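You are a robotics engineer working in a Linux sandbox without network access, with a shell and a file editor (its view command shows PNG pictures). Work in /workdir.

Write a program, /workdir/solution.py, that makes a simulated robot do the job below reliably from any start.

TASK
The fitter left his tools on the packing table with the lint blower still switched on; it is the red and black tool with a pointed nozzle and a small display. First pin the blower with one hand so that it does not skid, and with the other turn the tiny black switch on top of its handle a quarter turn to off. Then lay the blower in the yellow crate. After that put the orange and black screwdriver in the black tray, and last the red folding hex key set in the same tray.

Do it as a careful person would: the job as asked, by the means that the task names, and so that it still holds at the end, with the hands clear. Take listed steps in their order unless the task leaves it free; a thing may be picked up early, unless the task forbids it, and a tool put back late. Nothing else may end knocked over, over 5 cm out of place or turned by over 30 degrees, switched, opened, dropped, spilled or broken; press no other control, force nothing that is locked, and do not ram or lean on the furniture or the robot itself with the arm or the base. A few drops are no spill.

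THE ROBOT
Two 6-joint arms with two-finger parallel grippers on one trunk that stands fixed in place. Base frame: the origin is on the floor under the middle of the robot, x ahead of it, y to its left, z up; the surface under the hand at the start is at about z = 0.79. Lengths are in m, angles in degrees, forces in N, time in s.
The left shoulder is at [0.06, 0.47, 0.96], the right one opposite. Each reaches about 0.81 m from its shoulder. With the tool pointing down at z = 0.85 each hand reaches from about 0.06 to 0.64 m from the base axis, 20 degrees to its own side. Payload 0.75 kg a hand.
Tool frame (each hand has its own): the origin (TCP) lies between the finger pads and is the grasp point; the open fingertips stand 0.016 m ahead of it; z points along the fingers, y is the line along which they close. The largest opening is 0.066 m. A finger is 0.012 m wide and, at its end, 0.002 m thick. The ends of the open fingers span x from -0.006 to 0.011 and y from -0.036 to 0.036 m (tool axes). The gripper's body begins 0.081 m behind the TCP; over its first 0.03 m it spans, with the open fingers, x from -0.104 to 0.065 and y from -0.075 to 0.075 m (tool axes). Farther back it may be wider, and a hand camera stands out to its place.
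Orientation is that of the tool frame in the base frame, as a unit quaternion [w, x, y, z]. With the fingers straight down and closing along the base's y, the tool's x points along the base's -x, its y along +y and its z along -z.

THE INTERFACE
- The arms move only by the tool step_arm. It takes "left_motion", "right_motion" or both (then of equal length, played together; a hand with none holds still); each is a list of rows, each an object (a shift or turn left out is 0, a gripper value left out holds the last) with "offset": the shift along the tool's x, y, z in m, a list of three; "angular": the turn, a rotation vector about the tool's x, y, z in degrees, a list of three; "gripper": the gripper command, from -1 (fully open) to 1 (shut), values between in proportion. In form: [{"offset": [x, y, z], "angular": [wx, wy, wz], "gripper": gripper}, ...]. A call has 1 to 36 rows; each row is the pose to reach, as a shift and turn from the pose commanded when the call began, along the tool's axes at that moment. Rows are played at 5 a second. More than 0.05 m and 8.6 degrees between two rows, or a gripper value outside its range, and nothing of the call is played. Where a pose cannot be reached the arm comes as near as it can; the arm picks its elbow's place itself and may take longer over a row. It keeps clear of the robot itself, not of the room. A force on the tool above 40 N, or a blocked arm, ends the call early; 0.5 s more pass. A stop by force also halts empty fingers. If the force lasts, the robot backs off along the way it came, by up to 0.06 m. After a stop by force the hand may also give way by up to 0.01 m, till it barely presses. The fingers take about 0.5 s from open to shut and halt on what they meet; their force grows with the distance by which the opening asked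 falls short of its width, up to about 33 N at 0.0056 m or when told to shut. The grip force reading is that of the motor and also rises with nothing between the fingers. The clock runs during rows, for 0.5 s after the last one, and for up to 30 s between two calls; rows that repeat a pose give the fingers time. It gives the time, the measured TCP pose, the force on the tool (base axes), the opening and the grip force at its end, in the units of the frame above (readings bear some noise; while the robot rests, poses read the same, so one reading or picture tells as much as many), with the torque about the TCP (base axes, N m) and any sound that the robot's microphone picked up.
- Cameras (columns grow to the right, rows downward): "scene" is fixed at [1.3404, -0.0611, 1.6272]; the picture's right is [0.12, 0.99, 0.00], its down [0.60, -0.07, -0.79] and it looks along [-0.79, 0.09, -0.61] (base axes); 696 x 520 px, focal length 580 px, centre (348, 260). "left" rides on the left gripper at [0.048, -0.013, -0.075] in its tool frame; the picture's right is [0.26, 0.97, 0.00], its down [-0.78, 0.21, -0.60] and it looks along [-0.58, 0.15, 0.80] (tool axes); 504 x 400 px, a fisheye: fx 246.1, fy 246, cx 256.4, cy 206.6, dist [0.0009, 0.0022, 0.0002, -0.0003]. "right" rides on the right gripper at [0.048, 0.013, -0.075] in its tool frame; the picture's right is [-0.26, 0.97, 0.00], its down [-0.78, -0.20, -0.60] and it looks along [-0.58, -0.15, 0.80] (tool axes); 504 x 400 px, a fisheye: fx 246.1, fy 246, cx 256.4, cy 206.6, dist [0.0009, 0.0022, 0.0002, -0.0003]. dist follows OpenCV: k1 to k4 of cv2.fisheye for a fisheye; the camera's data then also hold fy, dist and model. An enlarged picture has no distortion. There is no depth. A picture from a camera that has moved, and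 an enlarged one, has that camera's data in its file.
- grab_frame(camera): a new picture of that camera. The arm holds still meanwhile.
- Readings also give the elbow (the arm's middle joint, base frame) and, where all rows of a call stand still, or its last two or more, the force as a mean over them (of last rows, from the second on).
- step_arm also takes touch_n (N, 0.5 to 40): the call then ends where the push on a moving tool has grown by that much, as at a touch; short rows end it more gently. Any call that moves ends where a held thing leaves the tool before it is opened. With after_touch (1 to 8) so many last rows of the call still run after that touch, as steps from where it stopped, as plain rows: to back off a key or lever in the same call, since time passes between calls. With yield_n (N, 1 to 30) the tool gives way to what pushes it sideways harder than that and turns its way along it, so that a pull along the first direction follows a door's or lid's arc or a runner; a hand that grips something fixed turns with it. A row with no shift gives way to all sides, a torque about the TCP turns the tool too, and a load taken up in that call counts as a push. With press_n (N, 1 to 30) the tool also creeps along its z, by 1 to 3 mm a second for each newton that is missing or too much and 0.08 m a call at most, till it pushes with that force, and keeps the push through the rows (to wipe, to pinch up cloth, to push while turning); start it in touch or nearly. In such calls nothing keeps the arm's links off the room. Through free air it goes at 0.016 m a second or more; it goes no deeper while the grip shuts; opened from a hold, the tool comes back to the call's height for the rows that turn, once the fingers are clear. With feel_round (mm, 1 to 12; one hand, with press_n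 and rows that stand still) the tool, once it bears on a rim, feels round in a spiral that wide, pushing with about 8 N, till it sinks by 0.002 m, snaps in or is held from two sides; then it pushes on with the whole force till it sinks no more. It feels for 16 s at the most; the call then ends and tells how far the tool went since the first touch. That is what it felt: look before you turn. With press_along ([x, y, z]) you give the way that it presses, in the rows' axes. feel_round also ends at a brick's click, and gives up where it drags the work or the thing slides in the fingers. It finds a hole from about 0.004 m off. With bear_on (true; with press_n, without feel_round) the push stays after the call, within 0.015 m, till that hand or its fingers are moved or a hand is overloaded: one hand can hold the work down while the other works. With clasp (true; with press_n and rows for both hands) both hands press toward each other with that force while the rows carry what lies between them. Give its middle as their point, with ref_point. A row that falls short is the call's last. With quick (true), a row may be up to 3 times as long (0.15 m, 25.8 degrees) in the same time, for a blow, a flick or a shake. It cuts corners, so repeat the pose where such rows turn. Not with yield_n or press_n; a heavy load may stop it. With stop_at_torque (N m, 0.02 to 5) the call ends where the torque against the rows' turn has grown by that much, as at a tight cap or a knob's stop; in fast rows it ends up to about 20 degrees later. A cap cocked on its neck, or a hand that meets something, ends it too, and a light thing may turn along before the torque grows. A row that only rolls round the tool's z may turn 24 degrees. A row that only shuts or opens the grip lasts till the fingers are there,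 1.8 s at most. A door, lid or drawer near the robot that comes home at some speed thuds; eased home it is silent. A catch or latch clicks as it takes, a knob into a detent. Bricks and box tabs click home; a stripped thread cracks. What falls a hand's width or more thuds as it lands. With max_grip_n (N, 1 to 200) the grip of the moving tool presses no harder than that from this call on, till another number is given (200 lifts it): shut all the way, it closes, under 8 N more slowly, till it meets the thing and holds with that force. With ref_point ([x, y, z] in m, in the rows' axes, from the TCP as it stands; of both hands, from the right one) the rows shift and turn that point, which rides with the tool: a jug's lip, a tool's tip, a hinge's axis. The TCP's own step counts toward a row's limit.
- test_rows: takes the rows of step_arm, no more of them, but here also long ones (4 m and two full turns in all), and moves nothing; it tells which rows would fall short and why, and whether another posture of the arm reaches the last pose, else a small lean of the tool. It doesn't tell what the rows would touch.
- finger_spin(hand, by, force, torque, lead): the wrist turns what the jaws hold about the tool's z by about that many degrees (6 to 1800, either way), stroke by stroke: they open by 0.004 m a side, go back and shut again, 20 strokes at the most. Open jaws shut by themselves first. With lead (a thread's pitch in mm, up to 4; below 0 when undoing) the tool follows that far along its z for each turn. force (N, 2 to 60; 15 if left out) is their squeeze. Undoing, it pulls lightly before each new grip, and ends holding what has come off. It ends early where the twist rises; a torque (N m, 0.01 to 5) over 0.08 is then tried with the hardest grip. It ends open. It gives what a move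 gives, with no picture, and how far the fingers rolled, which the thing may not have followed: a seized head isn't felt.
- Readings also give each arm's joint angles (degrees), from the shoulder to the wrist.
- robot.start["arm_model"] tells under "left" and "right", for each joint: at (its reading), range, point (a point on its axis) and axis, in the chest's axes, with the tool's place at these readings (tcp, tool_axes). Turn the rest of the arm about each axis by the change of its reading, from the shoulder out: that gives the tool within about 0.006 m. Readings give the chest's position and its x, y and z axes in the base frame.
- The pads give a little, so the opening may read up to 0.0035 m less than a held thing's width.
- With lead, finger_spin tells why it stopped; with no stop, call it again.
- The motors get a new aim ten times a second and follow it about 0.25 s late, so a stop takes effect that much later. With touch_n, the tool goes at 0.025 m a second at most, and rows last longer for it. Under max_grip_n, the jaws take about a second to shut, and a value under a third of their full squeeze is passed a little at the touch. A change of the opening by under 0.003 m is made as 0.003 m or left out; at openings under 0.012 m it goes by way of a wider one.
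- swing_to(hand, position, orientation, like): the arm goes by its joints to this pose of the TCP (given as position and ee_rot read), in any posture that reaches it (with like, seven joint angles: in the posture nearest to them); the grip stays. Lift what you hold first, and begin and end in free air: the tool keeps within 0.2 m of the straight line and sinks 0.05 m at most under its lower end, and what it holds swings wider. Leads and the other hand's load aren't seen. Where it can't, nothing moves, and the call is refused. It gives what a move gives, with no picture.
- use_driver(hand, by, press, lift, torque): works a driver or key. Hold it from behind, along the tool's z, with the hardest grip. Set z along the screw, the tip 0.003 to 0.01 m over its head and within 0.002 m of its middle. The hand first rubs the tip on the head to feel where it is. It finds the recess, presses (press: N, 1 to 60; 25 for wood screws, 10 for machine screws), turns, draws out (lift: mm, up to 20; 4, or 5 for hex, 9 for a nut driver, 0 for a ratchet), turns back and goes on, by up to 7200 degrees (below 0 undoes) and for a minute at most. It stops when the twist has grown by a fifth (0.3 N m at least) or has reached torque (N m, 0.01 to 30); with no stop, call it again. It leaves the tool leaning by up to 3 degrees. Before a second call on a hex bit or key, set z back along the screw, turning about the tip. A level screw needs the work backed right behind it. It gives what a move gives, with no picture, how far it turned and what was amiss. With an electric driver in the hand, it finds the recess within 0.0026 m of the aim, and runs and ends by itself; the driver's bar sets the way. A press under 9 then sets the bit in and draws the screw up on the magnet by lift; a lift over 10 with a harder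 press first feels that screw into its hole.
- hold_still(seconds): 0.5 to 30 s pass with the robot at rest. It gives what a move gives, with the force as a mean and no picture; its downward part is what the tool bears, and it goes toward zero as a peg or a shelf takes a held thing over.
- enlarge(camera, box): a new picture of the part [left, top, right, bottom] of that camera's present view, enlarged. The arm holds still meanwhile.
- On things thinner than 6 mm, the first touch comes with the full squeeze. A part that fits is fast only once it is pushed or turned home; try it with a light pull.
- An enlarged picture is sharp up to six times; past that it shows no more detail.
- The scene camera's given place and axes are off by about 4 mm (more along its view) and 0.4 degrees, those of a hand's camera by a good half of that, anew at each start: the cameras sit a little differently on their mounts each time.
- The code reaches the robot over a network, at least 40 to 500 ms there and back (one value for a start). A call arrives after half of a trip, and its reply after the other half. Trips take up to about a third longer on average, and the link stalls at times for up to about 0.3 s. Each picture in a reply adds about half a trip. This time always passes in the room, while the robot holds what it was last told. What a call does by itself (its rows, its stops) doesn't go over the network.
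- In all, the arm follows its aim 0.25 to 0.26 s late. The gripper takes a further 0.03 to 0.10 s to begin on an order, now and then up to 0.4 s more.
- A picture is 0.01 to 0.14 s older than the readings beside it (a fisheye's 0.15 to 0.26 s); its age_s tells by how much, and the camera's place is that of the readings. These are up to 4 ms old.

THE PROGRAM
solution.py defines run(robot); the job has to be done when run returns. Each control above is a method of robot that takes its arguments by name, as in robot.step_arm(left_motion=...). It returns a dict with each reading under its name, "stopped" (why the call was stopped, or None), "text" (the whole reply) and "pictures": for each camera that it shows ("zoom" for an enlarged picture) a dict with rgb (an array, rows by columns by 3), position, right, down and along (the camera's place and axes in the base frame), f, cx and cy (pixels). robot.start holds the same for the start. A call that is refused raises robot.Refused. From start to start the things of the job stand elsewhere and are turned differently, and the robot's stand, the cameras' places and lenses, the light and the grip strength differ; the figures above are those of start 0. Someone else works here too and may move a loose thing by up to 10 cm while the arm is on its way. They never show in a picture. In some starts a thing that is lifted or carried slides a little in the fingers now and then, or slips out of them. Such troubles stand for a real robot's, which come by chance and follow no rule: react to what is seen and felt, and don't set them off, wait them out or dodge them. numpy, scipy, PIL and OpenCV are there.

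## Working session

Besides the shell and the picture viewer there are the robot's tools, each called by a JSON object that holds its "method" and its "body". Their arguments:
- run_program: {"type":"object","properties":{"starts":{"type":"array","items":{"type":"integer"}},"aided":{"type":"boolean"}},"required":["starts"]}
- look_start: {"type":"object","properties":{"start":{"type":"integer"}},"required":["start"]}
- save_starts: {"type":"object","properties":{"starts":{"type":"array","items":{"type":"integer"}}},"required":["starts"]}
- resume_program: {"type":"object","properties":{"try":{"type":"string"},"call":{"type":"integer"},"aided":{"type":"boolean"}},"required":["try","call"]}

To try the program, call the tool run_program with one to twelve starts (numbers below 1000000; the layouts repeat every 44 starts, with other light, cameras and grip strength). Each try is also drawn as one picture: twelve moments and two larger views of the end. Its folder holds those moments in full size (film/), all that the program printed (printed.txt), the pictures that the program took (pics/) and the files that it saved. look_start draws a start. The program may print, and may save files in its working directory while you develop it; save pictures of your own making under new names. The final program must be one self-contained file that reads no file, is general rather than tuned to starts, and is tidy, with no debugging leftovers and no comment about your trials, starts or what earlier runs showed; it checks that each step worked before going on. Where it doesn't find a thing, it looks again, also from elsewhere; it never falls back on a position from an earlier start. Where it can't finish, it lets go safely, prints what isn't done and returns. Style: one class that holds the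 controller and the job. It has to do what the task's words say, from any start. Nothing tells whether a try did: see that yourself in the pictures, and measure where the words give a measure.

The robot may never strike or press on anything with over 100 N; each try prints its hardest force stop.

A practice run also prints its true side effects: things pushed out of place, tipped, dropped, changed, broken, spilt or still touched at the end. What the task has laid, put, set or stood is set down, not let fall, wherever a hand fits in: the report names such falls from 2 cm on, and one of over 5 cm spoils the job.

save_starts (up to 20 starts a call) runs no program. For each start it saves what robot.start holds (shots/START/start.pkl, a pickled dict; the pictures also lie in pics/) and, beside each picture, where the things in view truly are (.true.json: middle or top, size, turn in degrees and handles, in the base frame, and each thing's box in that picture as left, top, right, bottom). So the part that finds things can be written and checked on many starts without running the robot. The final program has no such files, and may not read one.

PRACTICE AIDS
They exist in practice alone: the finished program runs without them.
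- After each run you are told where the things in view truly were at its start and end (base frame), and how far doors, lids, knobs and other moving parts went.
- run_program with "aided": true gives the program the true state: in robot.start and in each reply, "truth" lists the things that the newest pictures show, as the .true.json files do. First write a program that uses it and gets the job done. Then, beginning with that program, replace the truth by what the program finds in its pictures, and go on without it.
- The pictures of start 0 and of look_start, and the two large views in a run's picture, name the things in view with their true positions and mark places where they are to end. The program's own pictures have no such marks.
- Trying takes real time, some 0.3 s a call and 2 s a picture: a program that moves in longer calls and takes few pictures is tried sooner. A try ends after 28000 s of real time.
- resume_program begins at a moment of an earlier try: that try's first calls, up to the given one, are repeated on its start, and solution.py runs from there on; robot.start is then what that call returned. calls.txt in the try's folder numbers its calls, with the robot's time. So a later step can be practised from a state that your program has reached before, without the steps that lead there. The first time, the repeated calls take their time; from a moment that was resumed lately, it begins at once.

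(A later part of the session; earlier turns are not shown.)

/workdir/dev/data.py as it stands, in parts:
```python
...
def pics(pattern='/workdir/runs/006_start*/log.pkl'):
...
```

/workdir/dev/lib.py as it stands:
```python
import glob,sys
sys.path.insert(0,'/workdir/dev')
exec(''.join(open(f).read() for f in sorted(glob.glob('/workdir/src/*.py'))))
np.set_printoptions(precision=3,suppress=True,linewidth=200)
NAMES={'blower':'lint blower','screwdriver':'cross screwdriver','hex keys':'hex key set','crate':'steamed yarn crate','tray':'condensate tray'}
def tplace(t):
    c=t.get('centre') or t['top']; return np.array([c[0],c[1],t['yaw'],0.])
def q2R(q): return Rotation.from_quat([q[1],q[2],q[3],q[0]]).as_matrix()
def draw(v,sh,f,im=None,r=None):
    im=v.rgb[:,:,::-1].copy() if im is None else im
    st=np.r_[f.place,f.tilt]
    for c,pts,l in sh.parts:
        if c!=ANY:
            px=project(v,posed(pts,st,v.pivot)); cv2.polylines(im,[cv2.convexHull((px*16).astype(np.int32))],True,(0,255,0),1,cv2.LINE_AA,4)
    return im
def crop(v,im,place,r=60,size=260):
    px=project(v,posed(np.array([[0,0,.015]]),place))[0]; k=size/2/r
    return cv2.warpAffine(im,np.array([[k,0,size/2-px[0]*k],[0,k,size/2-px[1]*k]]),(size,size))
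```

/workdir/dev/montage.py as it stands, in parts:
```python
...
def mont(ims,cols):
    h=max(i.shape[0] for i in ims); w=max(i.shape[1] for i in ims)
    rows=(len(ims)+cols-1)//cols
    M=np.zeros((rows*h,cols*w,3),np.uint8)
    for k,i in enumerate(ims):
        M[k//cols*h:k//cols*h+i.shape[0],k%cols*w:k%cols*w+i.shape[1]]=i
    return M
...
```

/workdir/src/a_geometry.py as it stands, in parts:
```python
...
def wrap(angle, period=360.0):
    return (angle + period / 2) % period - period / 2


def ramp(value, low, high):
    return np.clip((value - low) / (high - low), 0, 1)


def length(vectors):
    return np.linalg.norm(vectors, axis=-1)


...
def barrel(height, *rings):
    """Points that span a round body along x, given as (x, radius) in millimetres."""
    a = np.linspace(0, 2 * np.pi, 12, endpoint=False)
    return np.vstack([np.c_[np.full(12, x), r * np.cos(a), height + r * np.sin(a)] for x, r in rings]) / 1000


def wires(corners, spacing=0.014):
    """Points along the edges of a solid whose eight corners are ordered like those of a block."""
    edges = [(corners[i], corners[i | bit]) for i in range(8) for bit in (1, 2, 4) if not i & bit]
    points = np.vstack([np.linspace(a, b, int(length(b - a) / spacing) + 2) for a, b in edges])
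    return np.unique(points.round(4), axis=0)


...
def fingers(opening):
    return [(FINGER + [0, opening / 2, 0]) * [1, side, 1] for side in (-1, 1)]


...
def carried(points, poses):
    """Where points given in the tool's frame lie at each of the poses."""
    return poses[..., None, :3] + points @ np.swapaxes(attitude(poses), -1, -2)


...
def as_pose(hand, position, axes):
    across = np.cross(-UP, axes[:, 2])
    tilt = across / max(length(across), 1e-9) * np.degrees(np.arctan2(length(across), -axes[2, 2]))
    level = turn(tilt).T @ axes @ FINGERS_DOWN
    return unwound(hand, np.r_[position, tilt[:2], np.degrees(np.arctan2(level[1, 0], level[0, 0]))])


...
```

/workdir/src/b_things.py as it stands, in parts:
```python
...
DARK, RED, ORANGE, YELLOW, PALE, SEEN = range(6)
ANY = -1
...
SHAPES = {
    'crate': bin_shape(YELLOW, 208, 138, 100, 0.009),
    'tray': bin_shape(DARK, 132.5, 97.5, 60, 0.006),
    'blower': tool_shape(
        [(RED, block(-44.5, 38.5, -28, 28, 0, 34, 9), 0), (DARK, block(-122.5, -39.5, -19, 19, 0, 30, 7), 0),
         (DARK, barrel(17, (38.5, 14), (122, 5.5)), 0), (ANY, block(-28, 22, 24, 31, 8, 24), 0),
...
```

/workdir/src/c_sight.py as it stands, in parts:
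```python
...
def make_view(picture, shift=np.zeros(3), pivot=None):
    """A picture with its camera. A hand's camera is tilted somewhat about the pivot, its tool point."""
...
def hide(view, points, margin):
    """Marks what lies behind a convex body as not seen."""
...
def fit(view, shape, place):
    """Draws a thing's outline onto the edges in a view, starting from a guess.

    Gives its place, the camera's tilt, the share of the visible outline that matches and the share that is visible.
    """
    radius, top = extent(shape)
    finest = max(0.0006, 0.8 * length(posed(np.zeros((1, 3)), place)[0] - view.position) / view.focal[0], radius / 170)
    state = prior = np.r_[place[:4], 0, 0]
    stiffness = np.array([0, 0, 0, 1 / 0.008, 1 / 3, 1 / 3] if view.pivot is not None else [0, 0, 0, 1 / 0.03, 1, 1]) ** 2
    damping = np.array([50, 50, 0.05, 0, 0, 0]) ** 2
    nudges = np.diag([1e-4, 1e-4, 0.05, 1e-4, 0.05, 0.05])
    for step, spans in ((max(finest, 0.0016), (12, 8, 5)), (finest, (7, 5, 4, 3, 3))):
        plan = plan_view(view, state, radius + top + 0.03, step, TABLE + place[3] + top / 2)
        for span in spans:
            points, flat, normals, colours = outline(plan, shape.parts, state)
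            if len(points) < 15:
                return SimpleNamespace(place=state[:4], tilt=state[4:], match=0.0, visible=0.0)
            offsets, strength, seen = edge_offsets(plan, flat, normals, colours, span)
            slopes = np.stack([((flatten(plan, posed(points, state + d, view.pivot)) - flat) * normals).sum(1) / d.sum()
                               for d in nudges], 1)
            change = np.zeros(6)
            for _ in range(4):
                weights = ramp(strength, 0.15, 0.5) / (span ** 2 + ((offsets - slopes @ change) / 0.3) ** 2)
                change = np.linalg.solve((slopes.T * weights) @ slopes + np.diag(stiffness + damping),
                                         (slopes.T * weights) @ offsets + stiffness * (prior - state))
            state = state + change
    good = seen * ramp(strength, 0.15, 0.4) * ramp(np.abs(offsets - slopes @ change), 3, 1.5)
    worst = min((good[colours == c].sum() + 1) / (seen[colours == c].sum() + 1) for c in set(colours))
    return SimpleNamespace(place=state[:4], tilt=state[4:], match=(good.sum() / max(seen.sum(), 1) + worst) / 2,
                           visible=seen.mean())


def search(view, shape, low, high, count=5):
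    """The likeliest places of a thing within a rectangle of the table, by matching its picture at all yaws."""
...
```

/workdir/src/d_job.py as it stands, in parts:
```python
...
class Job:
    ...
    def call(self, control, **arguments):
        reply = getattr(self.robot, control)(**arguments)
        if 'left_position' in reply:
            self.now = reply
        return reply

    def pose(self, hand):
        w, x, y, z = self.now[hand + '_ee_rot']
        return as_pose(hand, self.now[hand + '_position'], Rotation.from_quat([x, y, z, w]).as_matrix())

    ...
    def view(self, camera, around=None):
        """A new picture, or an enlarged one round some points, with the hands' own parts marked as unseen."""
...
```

{"method": "run_program", "body": {"starts": [4], "aided": true}}

```text
start 4: the program ran to its end; ended at 101 s after 64 calls; force stops 0; side effects: none; picture: runs/008_start4/film.png
truly, at the start (base frame, m): lint blower middle [0.419, -0.025, 0.807], turned -103.0 degrees; lint blower switch middle [0.437, 0.056, 0.835], turned to 90.0 degrees (shut 0.0, open 90.0); steamed yarn crate top [0.45, 0.311, 0.794], turned -174.0 degrees; cross screwdriver middle [0.316, -0.302, 0.805], turned -54.0 degrees; condensate tray top [0.463, -0.53, 0.794], turned -173.0 degrees; hex key set middle [0.485, -0.312, 0.804], turned 31.0 degrees; steamed yarn crate middle [0.45, 0.311, 0.84], turned -174.0 degrees; condensate tray middle [0.463, -0.53, 0.82], turned -173.0 degrees
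truly, at the end (base frame, m): lint blower middle [0.455, 0.299, 0.811], turned 5.0 degrees; lint blower switch middle [0.373, 0.291, 0.839], turned to 0.0 degrees (shut 0.0, open 90.0); steamed yarn crate top [0.45, 0.311, 0.794], turned -174.0 degrees; cross screwdriver middle [0.316, -0.302, 0.805], turned -54.0 degrees; condensate tray top [0.463, -0.53, 0.794], turned -173.0 degrees; hex key set middle [0.485, -0.312, 0.804], turned 31.0 degrees; steamed yarn crate middle [0.45, 0.311, 0.84], turned -174.0 degrees
truly, parts that move: lint blower switch turns from 0 (shut) to 90 (open) degrees: 90 at the start, -0 to 90 on the way, 0 at the end
ast):
  File "solution.py", line 1012, in run
    try: _run(robot)
         ~~~~^^^^^^^
  File "solution.py", line 953, in run
    Job(robot).run()
    ~~~~~~~~~~~~~~^^
  File "solution.py", line 941, in run
    step(*arguments)
    ~~~~^^^^^^^^^^^^
  File "solution.py", line 914, in stow
    plan = self.plan_transfer(hand, name, *self.spots_in(name, holder))
  File "solution.py", line 992, in new
    r=old(self,*a,**kw)
  File "solution.py", line 729, in plan_transfer
    shape, place = SHAPES[name], self.places[name]
                                 ~~~~~~~~~~~^^^^^^
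KeyError: 'screwdriver'
```

```bash
cd /workdir; cut -c1-230 runs/008_start4/log.txt | head -90
```

```text
1 t2.1 swing L 0 [152 238 1074][6 2 -69] F[4 -11 7] Tz0.03 w65.9/0 
2 t4.0 swing R 0 [153 -238 1074][-6 2 68] F[5 12 6] Tz-0.05 w65.9/0 
   survey ['screwdriver']crate[453.0 300.2 6.4 0.0]err[3.0 -10.8 0.4] tray[466.7 -551.5 7.7 0.0]err[3.7 -21.5 0.7] blower[431.5 -22.5 257.4 0.0]err[12.5 2.5 0.4] hex keys[502.5 -294.8 32.0 0.0]err[17.5 17.2 1.0]
   plan_switch 1.1 [25 3 47][-13 48 488][-82 0 58][0 0 45]
9 t15.3 switch_off/approach/travel/move R 14 [434 -171 934][50 3 25] F[-12 -3 1] Tz-0.23 w65.9/0  right joints allow a turn about the tool's z of: [210.0, -130.0] err[-0.8 -1.0 -6.1]
   recognise #10 blower [431.1 -22.8 254.1 6.6] tilt[0.3 2.0] m0.83 v1.00 err[12.1 2.2 -2.9]
11 t17.7 switch_off/approach/move R 8 [429 -100 888][50 1 22] F[-11 -8 4] Tz0.39 w65.9/0  right joints allow a turn about the tool's z of: [210.0, -130.0] err[0.6 -0.5 1.0]
   recognise #12 blower [427.7 -23.7 253.9 5.1] tilt[0.1 2.2] m0.86 v1.00 err[8.7 1.3 -3.1]
   recognise #14 blower [427.9 -24.0 253.9 5.0] tilt[0.1 2.3] m0.85 v1.00 err[8.9 1.0 -3.1]
15 t20.6 switch_off/set_fingers R 2 [429 -99 887][50 1 22] F[-12 -7 2] Tz-0.22 w0.0/26  right joints allow a turn about the tool's z of: [210.0, -130.0]
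16 t23.0 switch_off/settle/move R 9 [424 -48 854][50 1 20] F[-11 -10 4] Tz0.16 w0.0/26  right joints allow a turn about the tool's z of: [210.0, -130.0] err[-0.7 0.6 -0.1]
17 t24.6 switch_off/move R 5 [424 -48 844][50 1 22] F[-11 -7 5] Tz0.12 w0.0/26  right joints allow a turn about the tool's z of: [210.0, -130.0] err[-0.3 0.4 -0.4]
18 t27.2 switch_off R 10 [427 -44 841][52 1 21] F[-8 -8 14] Tz0.39 w0.0/26  right joints allow a turn about the tool's z of: [210.0, -130.0]
19 t30.7 switch_off/approach/travel/move L 14 [450 56 944][-1 -1 -61] F[11 -12 3] Tz0.06 w65.9/0  left joints allow a turn about the tool's z of: [160.0, -190.0] err[-0.4 1.1 -0.7]
   recognise #20 blower [419.6 -28.4 258.1 -2.1] tilt[-0.7 -0.4] m0.96 v0.49 err[0.6 -3.4 1.1]
21 t32.9 switch_off/approach/move L 7 [436 51 874][-0 -0 -57] F[4 -4 6] Tz-0.02 w65.9/0  left joints allow a turn about the tool's z of: [160.0, -180.0] err[0.1 -1.7 -4.0]
   recognise #22 blower [420.2 -27.2 257.9 -4.3] tilt[-1.1 0.9] m0.93 v0.38 err[1.2 -2.2 0.9]
   recognise #24 blower [420.5 -27.7 258.0 -3.6] tilt[-1.0 0.8] m0.87 v0.38 err[1.5 -2.7 1.0]
   switch_angle #26 None truth 90.0
27 t36.8 switch_off/settle/move L 7 [437 54 844][-1 1 -57] F[2 -4 5] Tz0.00 w26.1/0  left joints allow a turn about the tool's z of: [160.0, -180.0] err[-1.1 1.2 -0.5]
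28 t38.2 switch_off/settle/move L 4 [437 54 842][-1 1 -57] F[-17 18 -0] Tz0.01 w26.1/0  left joints allow a turn about the tool's z of: [160.0, -180.0] err[-0.4 1.2 -2.4]
29 t39.8 switch_off/settle/move L 5 [440 54 845][-1 1 -57] F[-5 6 -4] Tz0.06 w26.1/0  left joints allow a turn about the tool's z of: [160.0, -180.0] err[2.0 0.5 0.9]
30 t41.2 switch_off/settle/move L 4 [438 52 844][-1 1 -57] F[16 -17 -1] Tz-0.06 w26.1/0  left joints allow a turn about the tool's z of: [160.0, -180.0] err[0.3 -1.0 -0.8]
31 t42.4 switch_off/set_fingers L 2 [438 52 843][-1 1 -57] F[19 -20 0] Tz-0.06 w13.3/33  left joints allow a turn about the tool's z of: [160.0, -180.0]
32 t46.6 switch_off L 18 [439 54 843][-1 1 33] F[13 -10 0] Tz-0.15 w13.3/33  left joints allow a turn about the tool's z of: [250.0, -90.0] heard: click
33 t50.4 switch_off L 10 [439 54 843][-1 1 43] F[6 -3 1] Tz-0.12 w13.3/33  left joints allow a turn about the tool's z of: [260.0, -80.0]
34 t51.4 switch_off/set_fingers L 2 [437 52 844][-1 1 43] F[3 -2 -3] Tz-0.03 w26.1/0  left joints allow a turn about the tool's z of: [260.0, -80.0]
35 t53.2 switch_off/rise/move L 6 [433 54 867][-0 2 43] F[-0 0 -8] Tz-0.02 w26.1/0  left joints allow a turn about the tool's z of: [260.0, -80.0] err[-3.6 2.2 -11.3]
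36 t54.4 switch_off/set_fingers L 2 [433 54 868][-0 2 43] F[4 -5 -6] Tz0.01 w65.9/0  left joints allow a turn about the tool's z of: [260.0, -80.0]
   recognise #37 blower [419.4 -27.8 257.3 -1.9] tilt[-1.2 -0.1] m0.93 v0.47 err[0.4 -2.8 0.3]
   switch_angle #39 None truth 0.0
40 t56.7 switch_off/rise/move L 6 [433 55 939][-0 2 43] F[-19 22 -7] Tz0.00 w65.9/0  left joints allow a turn about the tool's z of: [260.0, -80.0] err[0.0 0.6 1.1]
41 t59.9 switch_off/move R 13 [426 -146 893][51 1 22] F[12 7 -8] Tz-0.32 w0.0/26  right joints allow a turn about the tool's z of: [220.0, -130.0] err[-4.1 -1.1 -27.3]
42 t60.8 switch_off/swing R 0 [426 -146 891][51 1 22] F[1 1 4] Tz0.04 w0.0/25 
43 t62.8 switch_off/park/rise/move R 7 [426 -147 947][51 1 22] F[-0 1 -9] Tz-0.32 w0.0/26  right joints allow a turn about the tool's z of: [200.0, -140.0] err[0.9 -0.6 -2.6]
44 t66.6 switch_off/park/travel/move R 16 [150 -240 1080][-5 2 69] F[1 0 -8] Tz0.09 w65.9/0  right joints allow a turn about the tool's z of: [170.0, -170.0] err[-0.2 -0.1 -0.5]
   plan_transfer left blower 0.0 [-60 0 24][0 0 0]
45 t72.1 stow/pick/approach/travel/move L 24 [432 31 937][-2 -2 -102] F[-18 22 -7] Tz0.02 w62.0/0  left joints allow a turn about the tool's z of: [120.0, -220.0] err[-0.0 0.4 -1.0]
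   recognise #46 blower [418.7 -37.7 258.1 -1.6] tilt[-0.3 -0.3] m0.92 v1.00 err[0.7 -5.7 1.1]
47 t74.4 stow/pick/approach/move L 7 [430 19 880][-1 -1 -102] F[-19 25 -3] Tz-0.06 w62.0/0  left joints allow a turn about the tool's z of: [120.0, -220.0] err[-0.3 -1.9 1.9]
   recognise #48 blower [418.0 -36.3 258.1 -2.8] tilt[-0.7 -0.4] m0.94 v1.00 err[0.0 -4.3 1.1]
   recognise #50 blower [417.9 -36.3 258.1 -2.6] tilt[-0.7 -0.5] m0.94 v1.00 err[-0.1 -4.3 1.1]
51 t78.7 stow/pick/settle/move L 11 [428 24 807][0 -0 -102] F[6 -8 10] Tz0.04 w61.6/0  left joints allow a turn about the tool's z of: [120.0, -220.0] err[-2.0 2.0 -4.0]
52 t80.3 stow/pick/settle/move L 5 [432 21 814][-1 -1 -102] F[3 -4 -6] Tz-0.06 w62.0/0  left joints allow a turn about the tool's z of: [120.0, -220.0] err[1.9 -1.3 3.0]
53 t81.5 stow/pick/set_fingers L 2 [433 20 815][-1 -1 -102] F[10 -13 -0] Tz0.02 w37.8/33  left joints allow a turn about the tool's z of: [120.0, -220.0]
54 t83.2 stow/pick/rise/move L 6 [431 22 840][-1 -0 -101] F[0 1 -13] Tz0.02 w37.8/34  left joints allow a turn about the tool's z of: [120.0, -220.0] err[-1.8 2.2 -10.5]
56 t88.5 stow/travel/move L 22 [395 281 948][0 -1 6] F[13 -8 -6] Tz0.00 w37.8/33  left joints allow a turn about the tool's z of: [210.0, -130.0] err[-0.8 -0.6 -2.8]
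   recognise #57 crate [451.3 311.0 6.9 -4.5] tilt[-0.7 -0.7] m0.91 v0.31 err[1.3 -0.0 0.9]
58 t90.2 stow/travel/move L 4 [395 292 946][0 -1 7] F[15 -10 -3] Tz0.04 w37.8/33  left joints allow a turn about the tool's z of: [210.0, -140.0] err[0.5 0.8 -0.7]
   recognise #59 crate [452.2 312.3 6.9 -4.6] tilt[-1.0 -0.7] m0.89 v0.30 err[2.2 1.3 0.9]
60 t93.6 stow/set_down/move L 12 [393 294 832][0 -0 7] F[2 -1 3] Tz0.08 w37.8/33  left joints allow a turn about the tool's z of: [210.0, -140.0] err[-1.6 1.3 -4.1]
61 t95.6 stow/set_down/move L 7 [397 292 818][0 -1 7] F[2 -0 11] Tz-0.04 w37.8/33  left joints allow a turn about the tool's z of: [210.0, -140.0] err[2.4 -1.0 4.6]
62 t97.6 stow/set_down/set_fingers L 2 [397 292 818][0 -1 7] F[-4 1 -2] Tz-0.01 w51.9/0  left joints allow a turn about the tool's z of: [210.0, -140.0]
63 t100.4 stow/set_down/rise/move L 11 [400 290 924][-0 -1 7] F[0 -0 -9] Tz0.02 w51.9/0  left joints allow a turn about the tool's z of: [210.0, -140.0] err[2.8 -1.5 5.5]
Traceback (most recent call last):
  File "solution.py", line 1012, in run
    try: _run(robot)
         ~~~~^^^^^^^
  File "solution.py", line 953, in run
    Job(robot).run()
    ~~~~~~~~~~~~~~^^
  File "solution.py", line 941, in run
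    step(*arguments)
    ~~~~^^^^^^^^^^^^
  File "solution.py", line 914, in stow
    plan = self.plan_transfer(hand, name, *self.spots_in(name, holder))
  File "solution.py", line 992, in new
    r=old(self,*a,**kw)
  File "solution.py", line 729, in plan_transfer
    shape, place = SHAPES[name], self.places[name]
                                 ~~~~~~~~~~~^^^^^^
KeyError: 'screwdriver'
```

View /workdir/runs/008_start4/film.png

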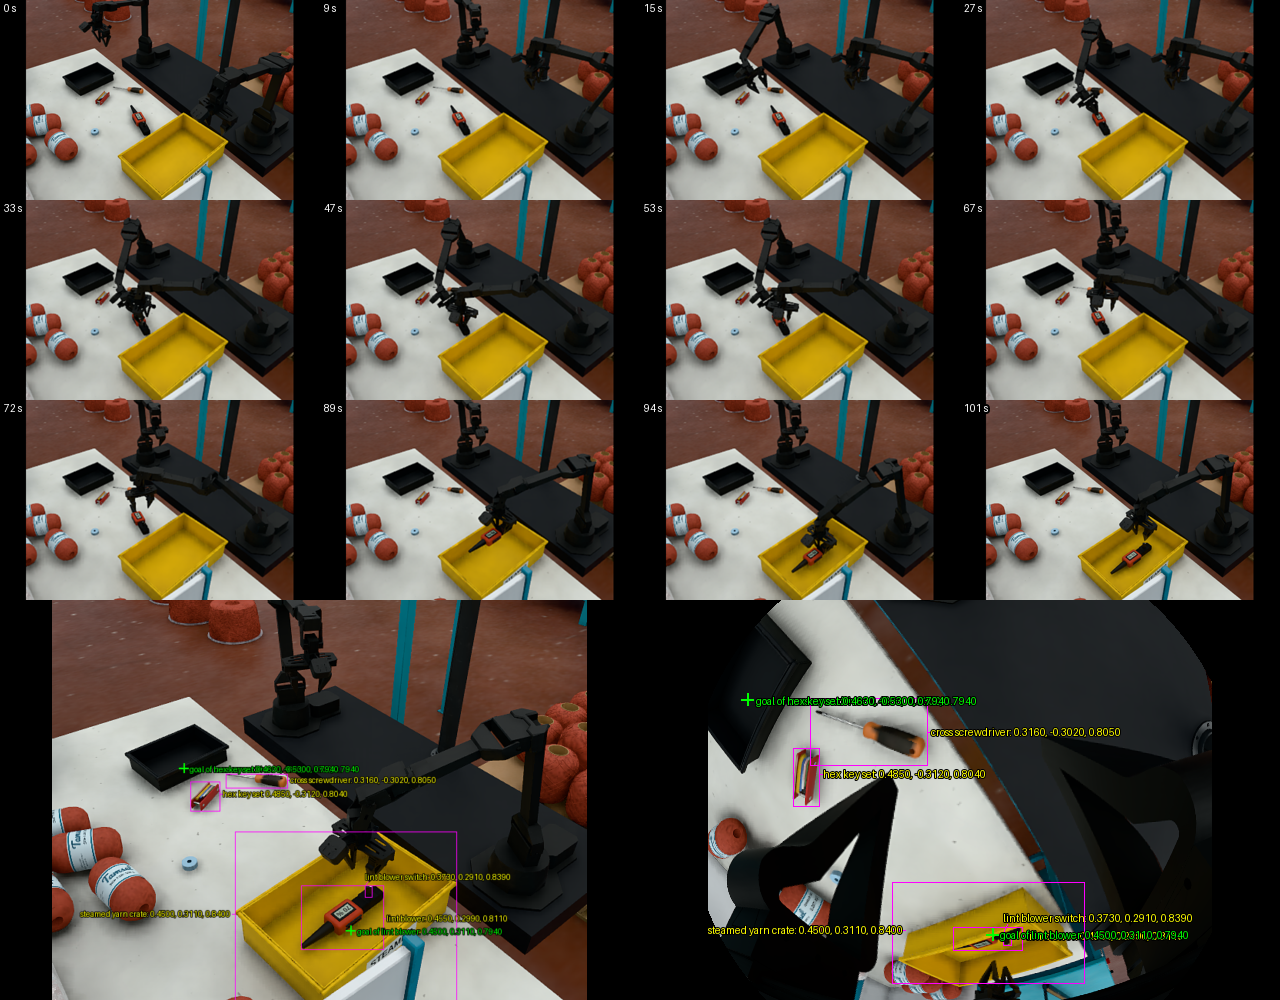

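```bash
cd /workdir; ls runs/008_start4/pics | grep png | tr '\n' ' '; cat >> dev/lib.py <<'EOF'
import pickle
def runlog(d):
    L=pickle.load(open(f'/workdir/runs/{d}/log.pkl','rb')); files=sorted(glob.glob(f'/workdir/runs/{d}/pics/*.png'))
    files=[f for f in files if not f.split('/')[-1].startswith('000')]; k=0
    for e in L:
        for c,p in e['pictures'].items(): p['file']=files[k]; k+=1
    return {e['n']:e for e in L}
class Fake:
    def __init__(s,e):
        s.start=e['now']; s.e=e
    def _p(s,**k): return dict(s.e['now'],pictures={c:dict(p,rgb=cv2.imread(p['file'])[:,:,::-1].copy()) for c,p in s.e['pictures'].items()})
    def grab_frame(s,camera):
        o=s._p(); o['pictures']={camera:list(o['pictures'].values())[0]}; return o
def replay(e):
    j=Job(Fake(e)); j.places=dict(e['places'])
    for h,(n,hold) in e['load'].items(): j.load[h]=SimpleNamespace(name=n,hold=hold)
    return j,j.view(e['kw']['camera'])
def shown(v,gamma=.7):
    im=(255*(v.rgb[:,:,::-1]/255.)**gamma).astype(np.uint8); m=v.maps[...,SEEN]<.5; im[m]=im[m]*.7+[60,0,0]; return im
EOF
cd dev; python - <<'EOF'
from lib import *; from montage import *
L=runlog('008_start4'); ims=[]
for n in (3,5,26,39,22,55,57,64):
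    j,v=replay(L[n]); im=shown(v)
    if n==3: im=im[100:400,150:550]
    ims.append(cv2.resize(im,(400,int(400*im.shape[0]/im.shape[1]))))
cv2.imwrite('m.png',mont(ims,4))
EOF
```

```text
000_left.png 000_right.png 000_scene.png 003_scene.png 004_zoom.png 005_zoom.png 006_zoom.png 008_zoom.png 009_zoom.png 012_right.png 014_right.png 016_right.png 024_left.png 027_left.png 029_left.png 030_left.png 031_zoom.png 045_left.png 046_left.png 047_zoom.png 057_left.png 059_left.png 061_left.png 067_left.png 070_left.png 072_left.png 079_left.png 
```

View /workdir/dev/m.png

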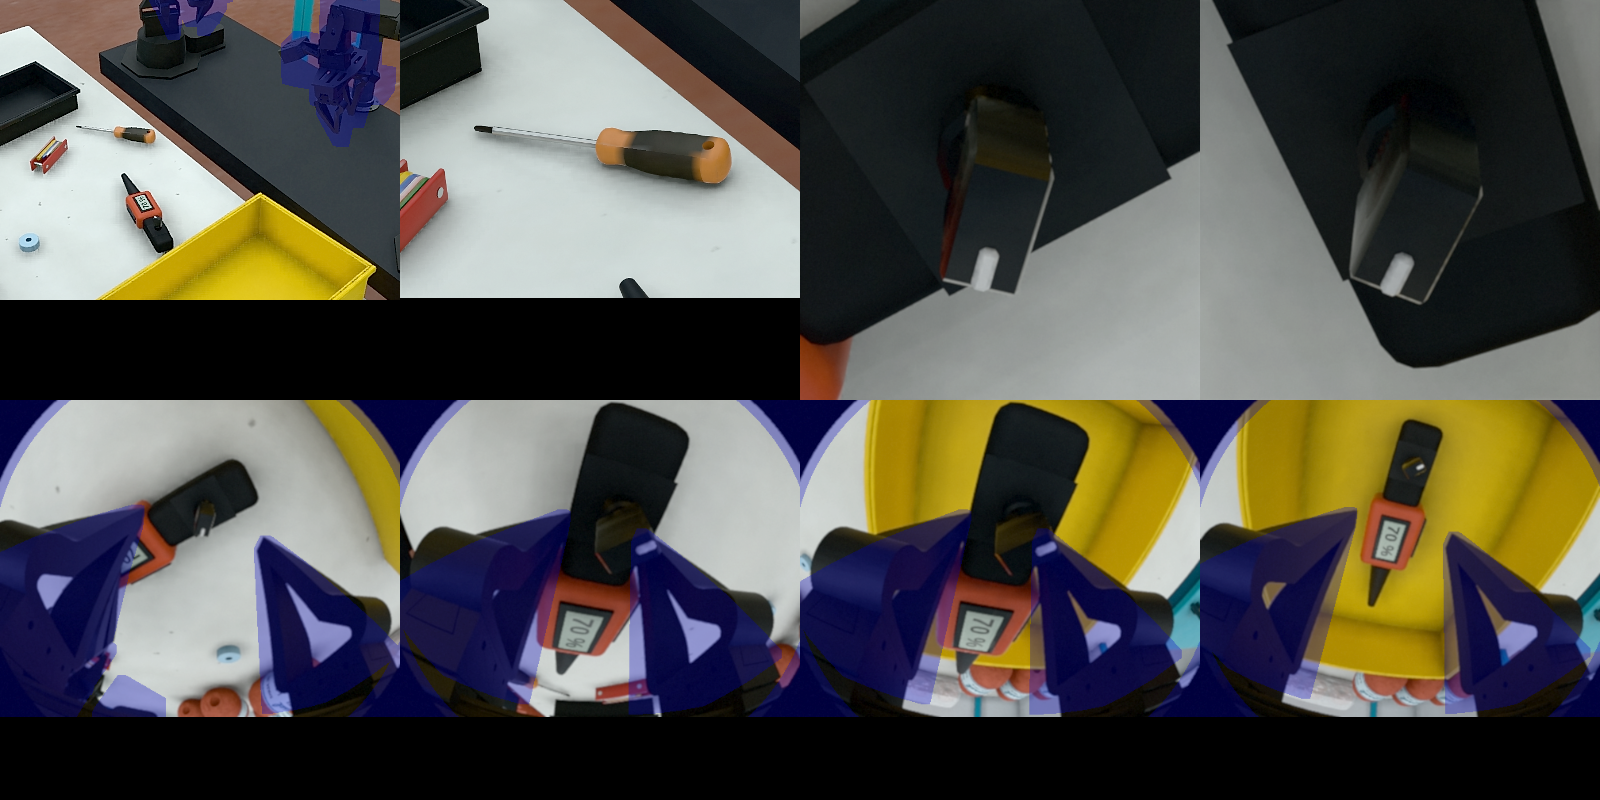

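```bash
cd /workdir/dev; cat > s6.py <<'EOF'
from lib import *; from data import *; from montage import *
R={}; ims=[]
def mkview(k,p,tag,last):
    if 'scene' in tag: return make_view(p)
    h=tag.split()[0]; pose=as_pose(h,last[h+'_position'],q2R(last[h+'_ee_rot'])); v=make_view(p,pivot=pose[:3])
    for c in fingers(last[h+'_width']+.002): hide(v,carried(wires(c),pose),5)
    return v
for s,tag,k,p,T,last in pics():
    for n in SHAPES:
        if NAMES[n] in tag and ('scene' in tag or k!='zoom') and (len(sys.argv)<2 or n in sys.argv[1:]):
            sh=SHAPES[n]; tp=tplace(T[NAMES[n]]); v=mkview(k,p,tag,last)
            F=[fit(v,sh,q) for q in [tp]+search(v,sh,tp[:2]-.12,tp[:2]+.12)]
            ok=[abs(wrap(f.place[2]-tp[2],sh.period))<15 and length(f.place[:2]-tp[:2])<.045 for f in F]
            g=max([f for f,o in list(zip(F,ok))[1:] if o],key=lambda f:f.match,default=None); b=max([f.match for f,o in zip(F,ok) if not o and f.visible>.25],default=0)
            R.setdefault((n,'scene' in tag),[]).append((g.match if g else 0,F[0].match,b,(g.match if g else 0)-b))
            if not g or g.match<.7: ims.append(crop(v,draw(v,sh,g or F[0],shown(v)),tp,r=.6*v.rgb.shape[0])); cv2.putText(ims[-1],'%d %.2f %.2f'%(s,g.match if g else 0,b),(5,20),0,.6,(0,0,255),2)
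for k,r in R.items(): r=np.array(r); print(k,len(r),'searched',np.percentile(r[:,0],[0,10,50]),'direct',np.percentile(r[:,1],[0,10,50]),'bad',np.percentile(r[:,2],[50,90,100]),'gap',r[:,3].min().round(2))
if ims: cv2.imwrite('m.png',mont(ims[:18],6))
EOF
python s6.py
```

```text
('blower', True) 12 searched [0.817 0.82  0.866] direct [0.819 0.82  0.865] bad [0.389 0.458 0.464] gap 0.37
('screwdriver', True) 12 searched [0.    0.045 0.56 ] direct [0.446 0.455 0.618] bad [0.364 0.612 0.66 ] gap -0.66
('hex keys', True) 12 searched [0.648 0.741 0.928] direct [0.059 0.654 0.927] bad [0.386 0.608 0.643] gap 0.15
('tray', True) 12 searched [0.895 0.901 0.968] direct [0.894 0.901 0.967] bad [0.44  0.486 0.499] gap 0.45
('crate', True) 12 searched [0.847 0.888 0.994] direct [0.847 0.888 0.991] bad [0.53  0.645 0.652] gap 0.28
('blower', False) 68 searched [0.    0.918 0.961] direct [0.538 0.923 0.96 ] bad [0.531 0.622 0.969] gap -0.97
('screwdriver', False) 24 searched [0.662 0.721 0.873] direct [0.658 0.701 0.873] bad [0.37  0.433 0.443] gap 0.27
('hex keys', False) 18 searched [0.683 0.871 0.9  ] direct [0.679 0.87  0.901] bad [0.23  0.413 0.492] gap 0.38
```

View /workdir/dev/m.png

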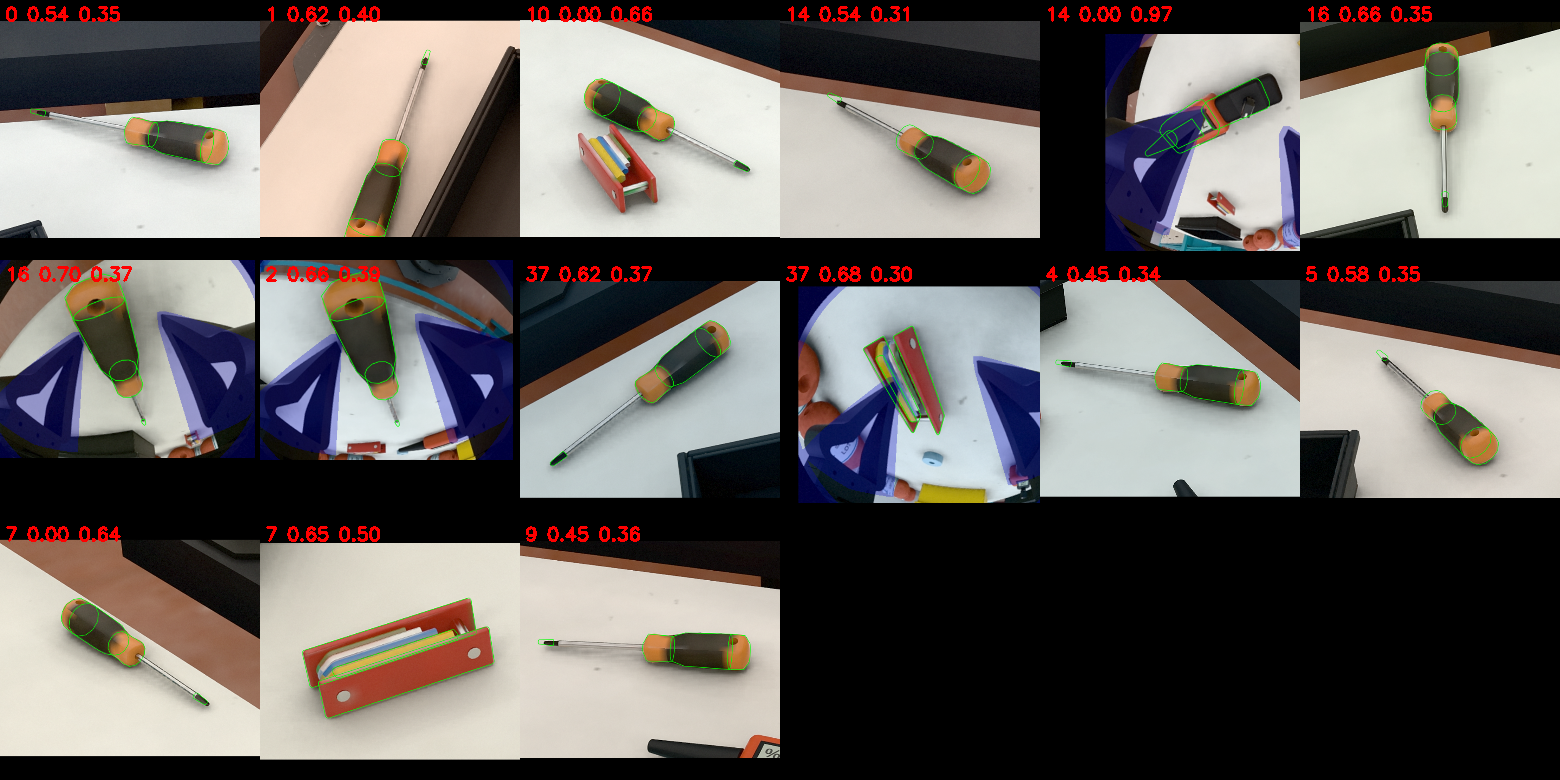

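```bash
cd /workdir/dev; python - <<'EOF'
p='/workdir/src/c_sight.py'; s=open(p).read()
s=s.replace("""    stiffness = np.array([0, 0, 0, 1 / 0.008, 1 / 3, 1 / 3] if view.pivot is not None else [0, 0, 0, 1 / 0.03, 1, 1]) ** 2
    damping = np.array([50, 50, 0.05, 0, 0, 0]) ** 2
""","""    stiffness = np.array([0, 0, 0, 1 / 0.008, 1 / 3, 1 / 3]) ** 2
    damping = np.array([30, 30, 0.05, 0, 0, 0]) ** 2
""")
s=s.replace("""                weights = ramp(strength, 0.15, 0.5) / (span ** 2 + ((offsets - slopes @ change) / 0.3) ** 2)
""","""                weights = trust * ramp(strength, 0.15, 0.5) / (span ** 2 + ((offsets - slopes @ change) / 0.3) ** 2)
""")
s=s.replace("""            change = np.zeros(6)
""","""            change, trust = np.zeros(6), 200 / len(points) * max(1, (step / 0.001) ** 2)
""")
open(p,'w').write(s)
EOF
cat > s7.py <<'EOF'
from lib import *; from data import *
exec(open('s6.py').read().split('def mkview')[1].split('for s,tag')[0].join(['def mkview','']))
V=[]
for s,tag,k,p,T,last in pics():
    if 'screwdriver' in tag and ('scene' in tag or k!='zoom'):
        v=mkview(k,p,tag,last); tp=tplace(T['cross screwdriver']); sh=SHAPES['screwdriver']
        f=max([fit(v,sh,q) for q in [tp]+search(v,sh,tp[:2]-.06,tp[:2]+.06,2)],key=lambda f:f.match); V.append((v,f.place*[1,1,1,0]))
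V=V[::2]+V[3::6]
def mk(q):
    z,r0,x1,r1,r2,x3,r3,r4,r5,x6,r6,x7,r7,t0,tr,tz=q
    return SimpleNamespace(parts=[(ORANGE,barrel(z,(-102,r0),(x1,r1),(-88,r2)),0),(ANY,barrel(z,(-88,r2),(-74,r2)),0),(DARK,barrel(z,(-74,r2),(x3,r3),(-32,r4)),0),(ANY,barrel(z,(-32,r4),(-22,r5)),0),(ORANGE,barrel(z,(-22,r5),(x6,r6),(x7,r7)),0),(DARK,barrel(tz,(t0,tr),(99,tr),(102,1)),0)])
def cost(q):
    F=[fit(v,mk(q),p) for v,p in V]; return -np.mean([f.match for f in F])
q=np.array([16,9.3,-97.6,16,17,-45,16,13,12,-4.4,13,0,4.5,88,3,16.]); c=cost(q); print(c)
for st in (1.4,.7):
    for i in range(1,len(q)):
        for d in (st,-st):
            d*=2.5 if i in (5,13) else 1
            while (c2:=cost(q+d*np.eye(len(q))[i]))<c-.001: q=q+d*np.eye(len(q))[i]; c=c2
    print(q,c)
F=[fit(v,mk(q),p) for v,p in V]; print(np.array([[f.match for f in F],[f.place[3]*1000 for f in F]]).round(2))
EOF
OMP_NUM_THREADS=1 python s7.py
```

```text
-0.7824458084018261
[ 16.    7.9 -97.6  16.   17.  -38.   16.   14.4  12.   -3.   13.    1.4   4.5  88.    1.6  11.8] -0.8196021307489053
[ 16.    7.9 -96.2  16.   17.  -38.   16.   14.4  12.7  -3.   13.    1.4   4.5  88.    2.3  11.1] -0.846575037559783
[[  0.78   0.99   1.     0.66   0.89   1.     0.67   0.92   0.87   0.95   0.99   1.     0.67   0.99   1.     0.67   0.93   0.99   0.81   0.76   0.75   0.66   0.69   0.69]
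 [ -6.21  -2.36  -2.42  12.78   3.36  -3.79  -5.62  -3.4   -2.34 -11.66   0.94   0.88   1.46  -1.7    4.05  11.21   3.95   1.37   1.98  -9.46   5.25   6.36  -8.96  -4.59]]
```

```bash
cd /workdir/dev; python - <<'EOF'
s=open('s7.py').read()
s=s.replace("""    z,r0,x1,r1,r2,x3,r3,r4,r5,x6,r6,x7,r7,t0,tr,tz=q
    return SimpleNamespace(parts=[""","""    z,r0,x1,r1,r2,x3,r3,r4,r5,x6,r6,x7,r7,t0,tr,tz=q
    def barrel(_,*rings):
        a = np.linspace(0, 2 * np.pi, 12, endpoint=False)
        return np.vstack([np.c_[np.full(12, x), r * np.cos(a), z+(tz-z)*(x+85)/180 + r * np.sin(a)] for x, r in rings]) / 1000
    return SimpleNamespace(parts=[""")
s=s.replace("q=np.array([16,9.3,-97.6,16,17,-45,16,13,12,-4.4,13,0,4.5,88,3,16.])","q=np.array([16.5,8,-96.5,15.5,16.5,-42,16,14,12.5,-4,13,1,4.5,88,2.5,9.])").replace("(1.4,.7)","(1.2,.6,.6)")
open('s7.py','w').write(s)
EOF
OMP_NUM_THREADS=1 python s7.py
```

```text
-0.8568010314902429
[ 16.5   8.  -96.5  15.5  16.5 -39.   16.   14.   12.5  -2.8  13.    1.    4.5  88.    2.5   5.4] -0.8740369950600103
[ 16.5   8.  -96.5  15.5  17.1 -39.   16.   14.6  13.1  -2.8  13.    1.    4.5  88.    2.5   5.4] -0.8857096750924035
[ 16.5   8.  -97.1  15.5  17.1 -37.5  16.   14.6  13.1  -2.8  13.    1.    4.5  88.    2.5   5.4] -0.8880428376857928
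[[ 0.9   1.    1.    0.69  0.9   1.    0.79  0.95  0.88  0.96  1.    1.    0.71  0.97  1.    0.71  0.93  1.    0.87  0.83  0.9   0.72  0.88  0.72]
 [ 8.24 -2.6  -2.38 -3.49  5.81 -4.09 -7.26 -0.77 -0.07 -0.83  0.83  0.52 13.45 -1.49  3.94 -6.07  5.96  1.55  2.98  5.23  1.36 -1.38 -4.28  3.96]]
```

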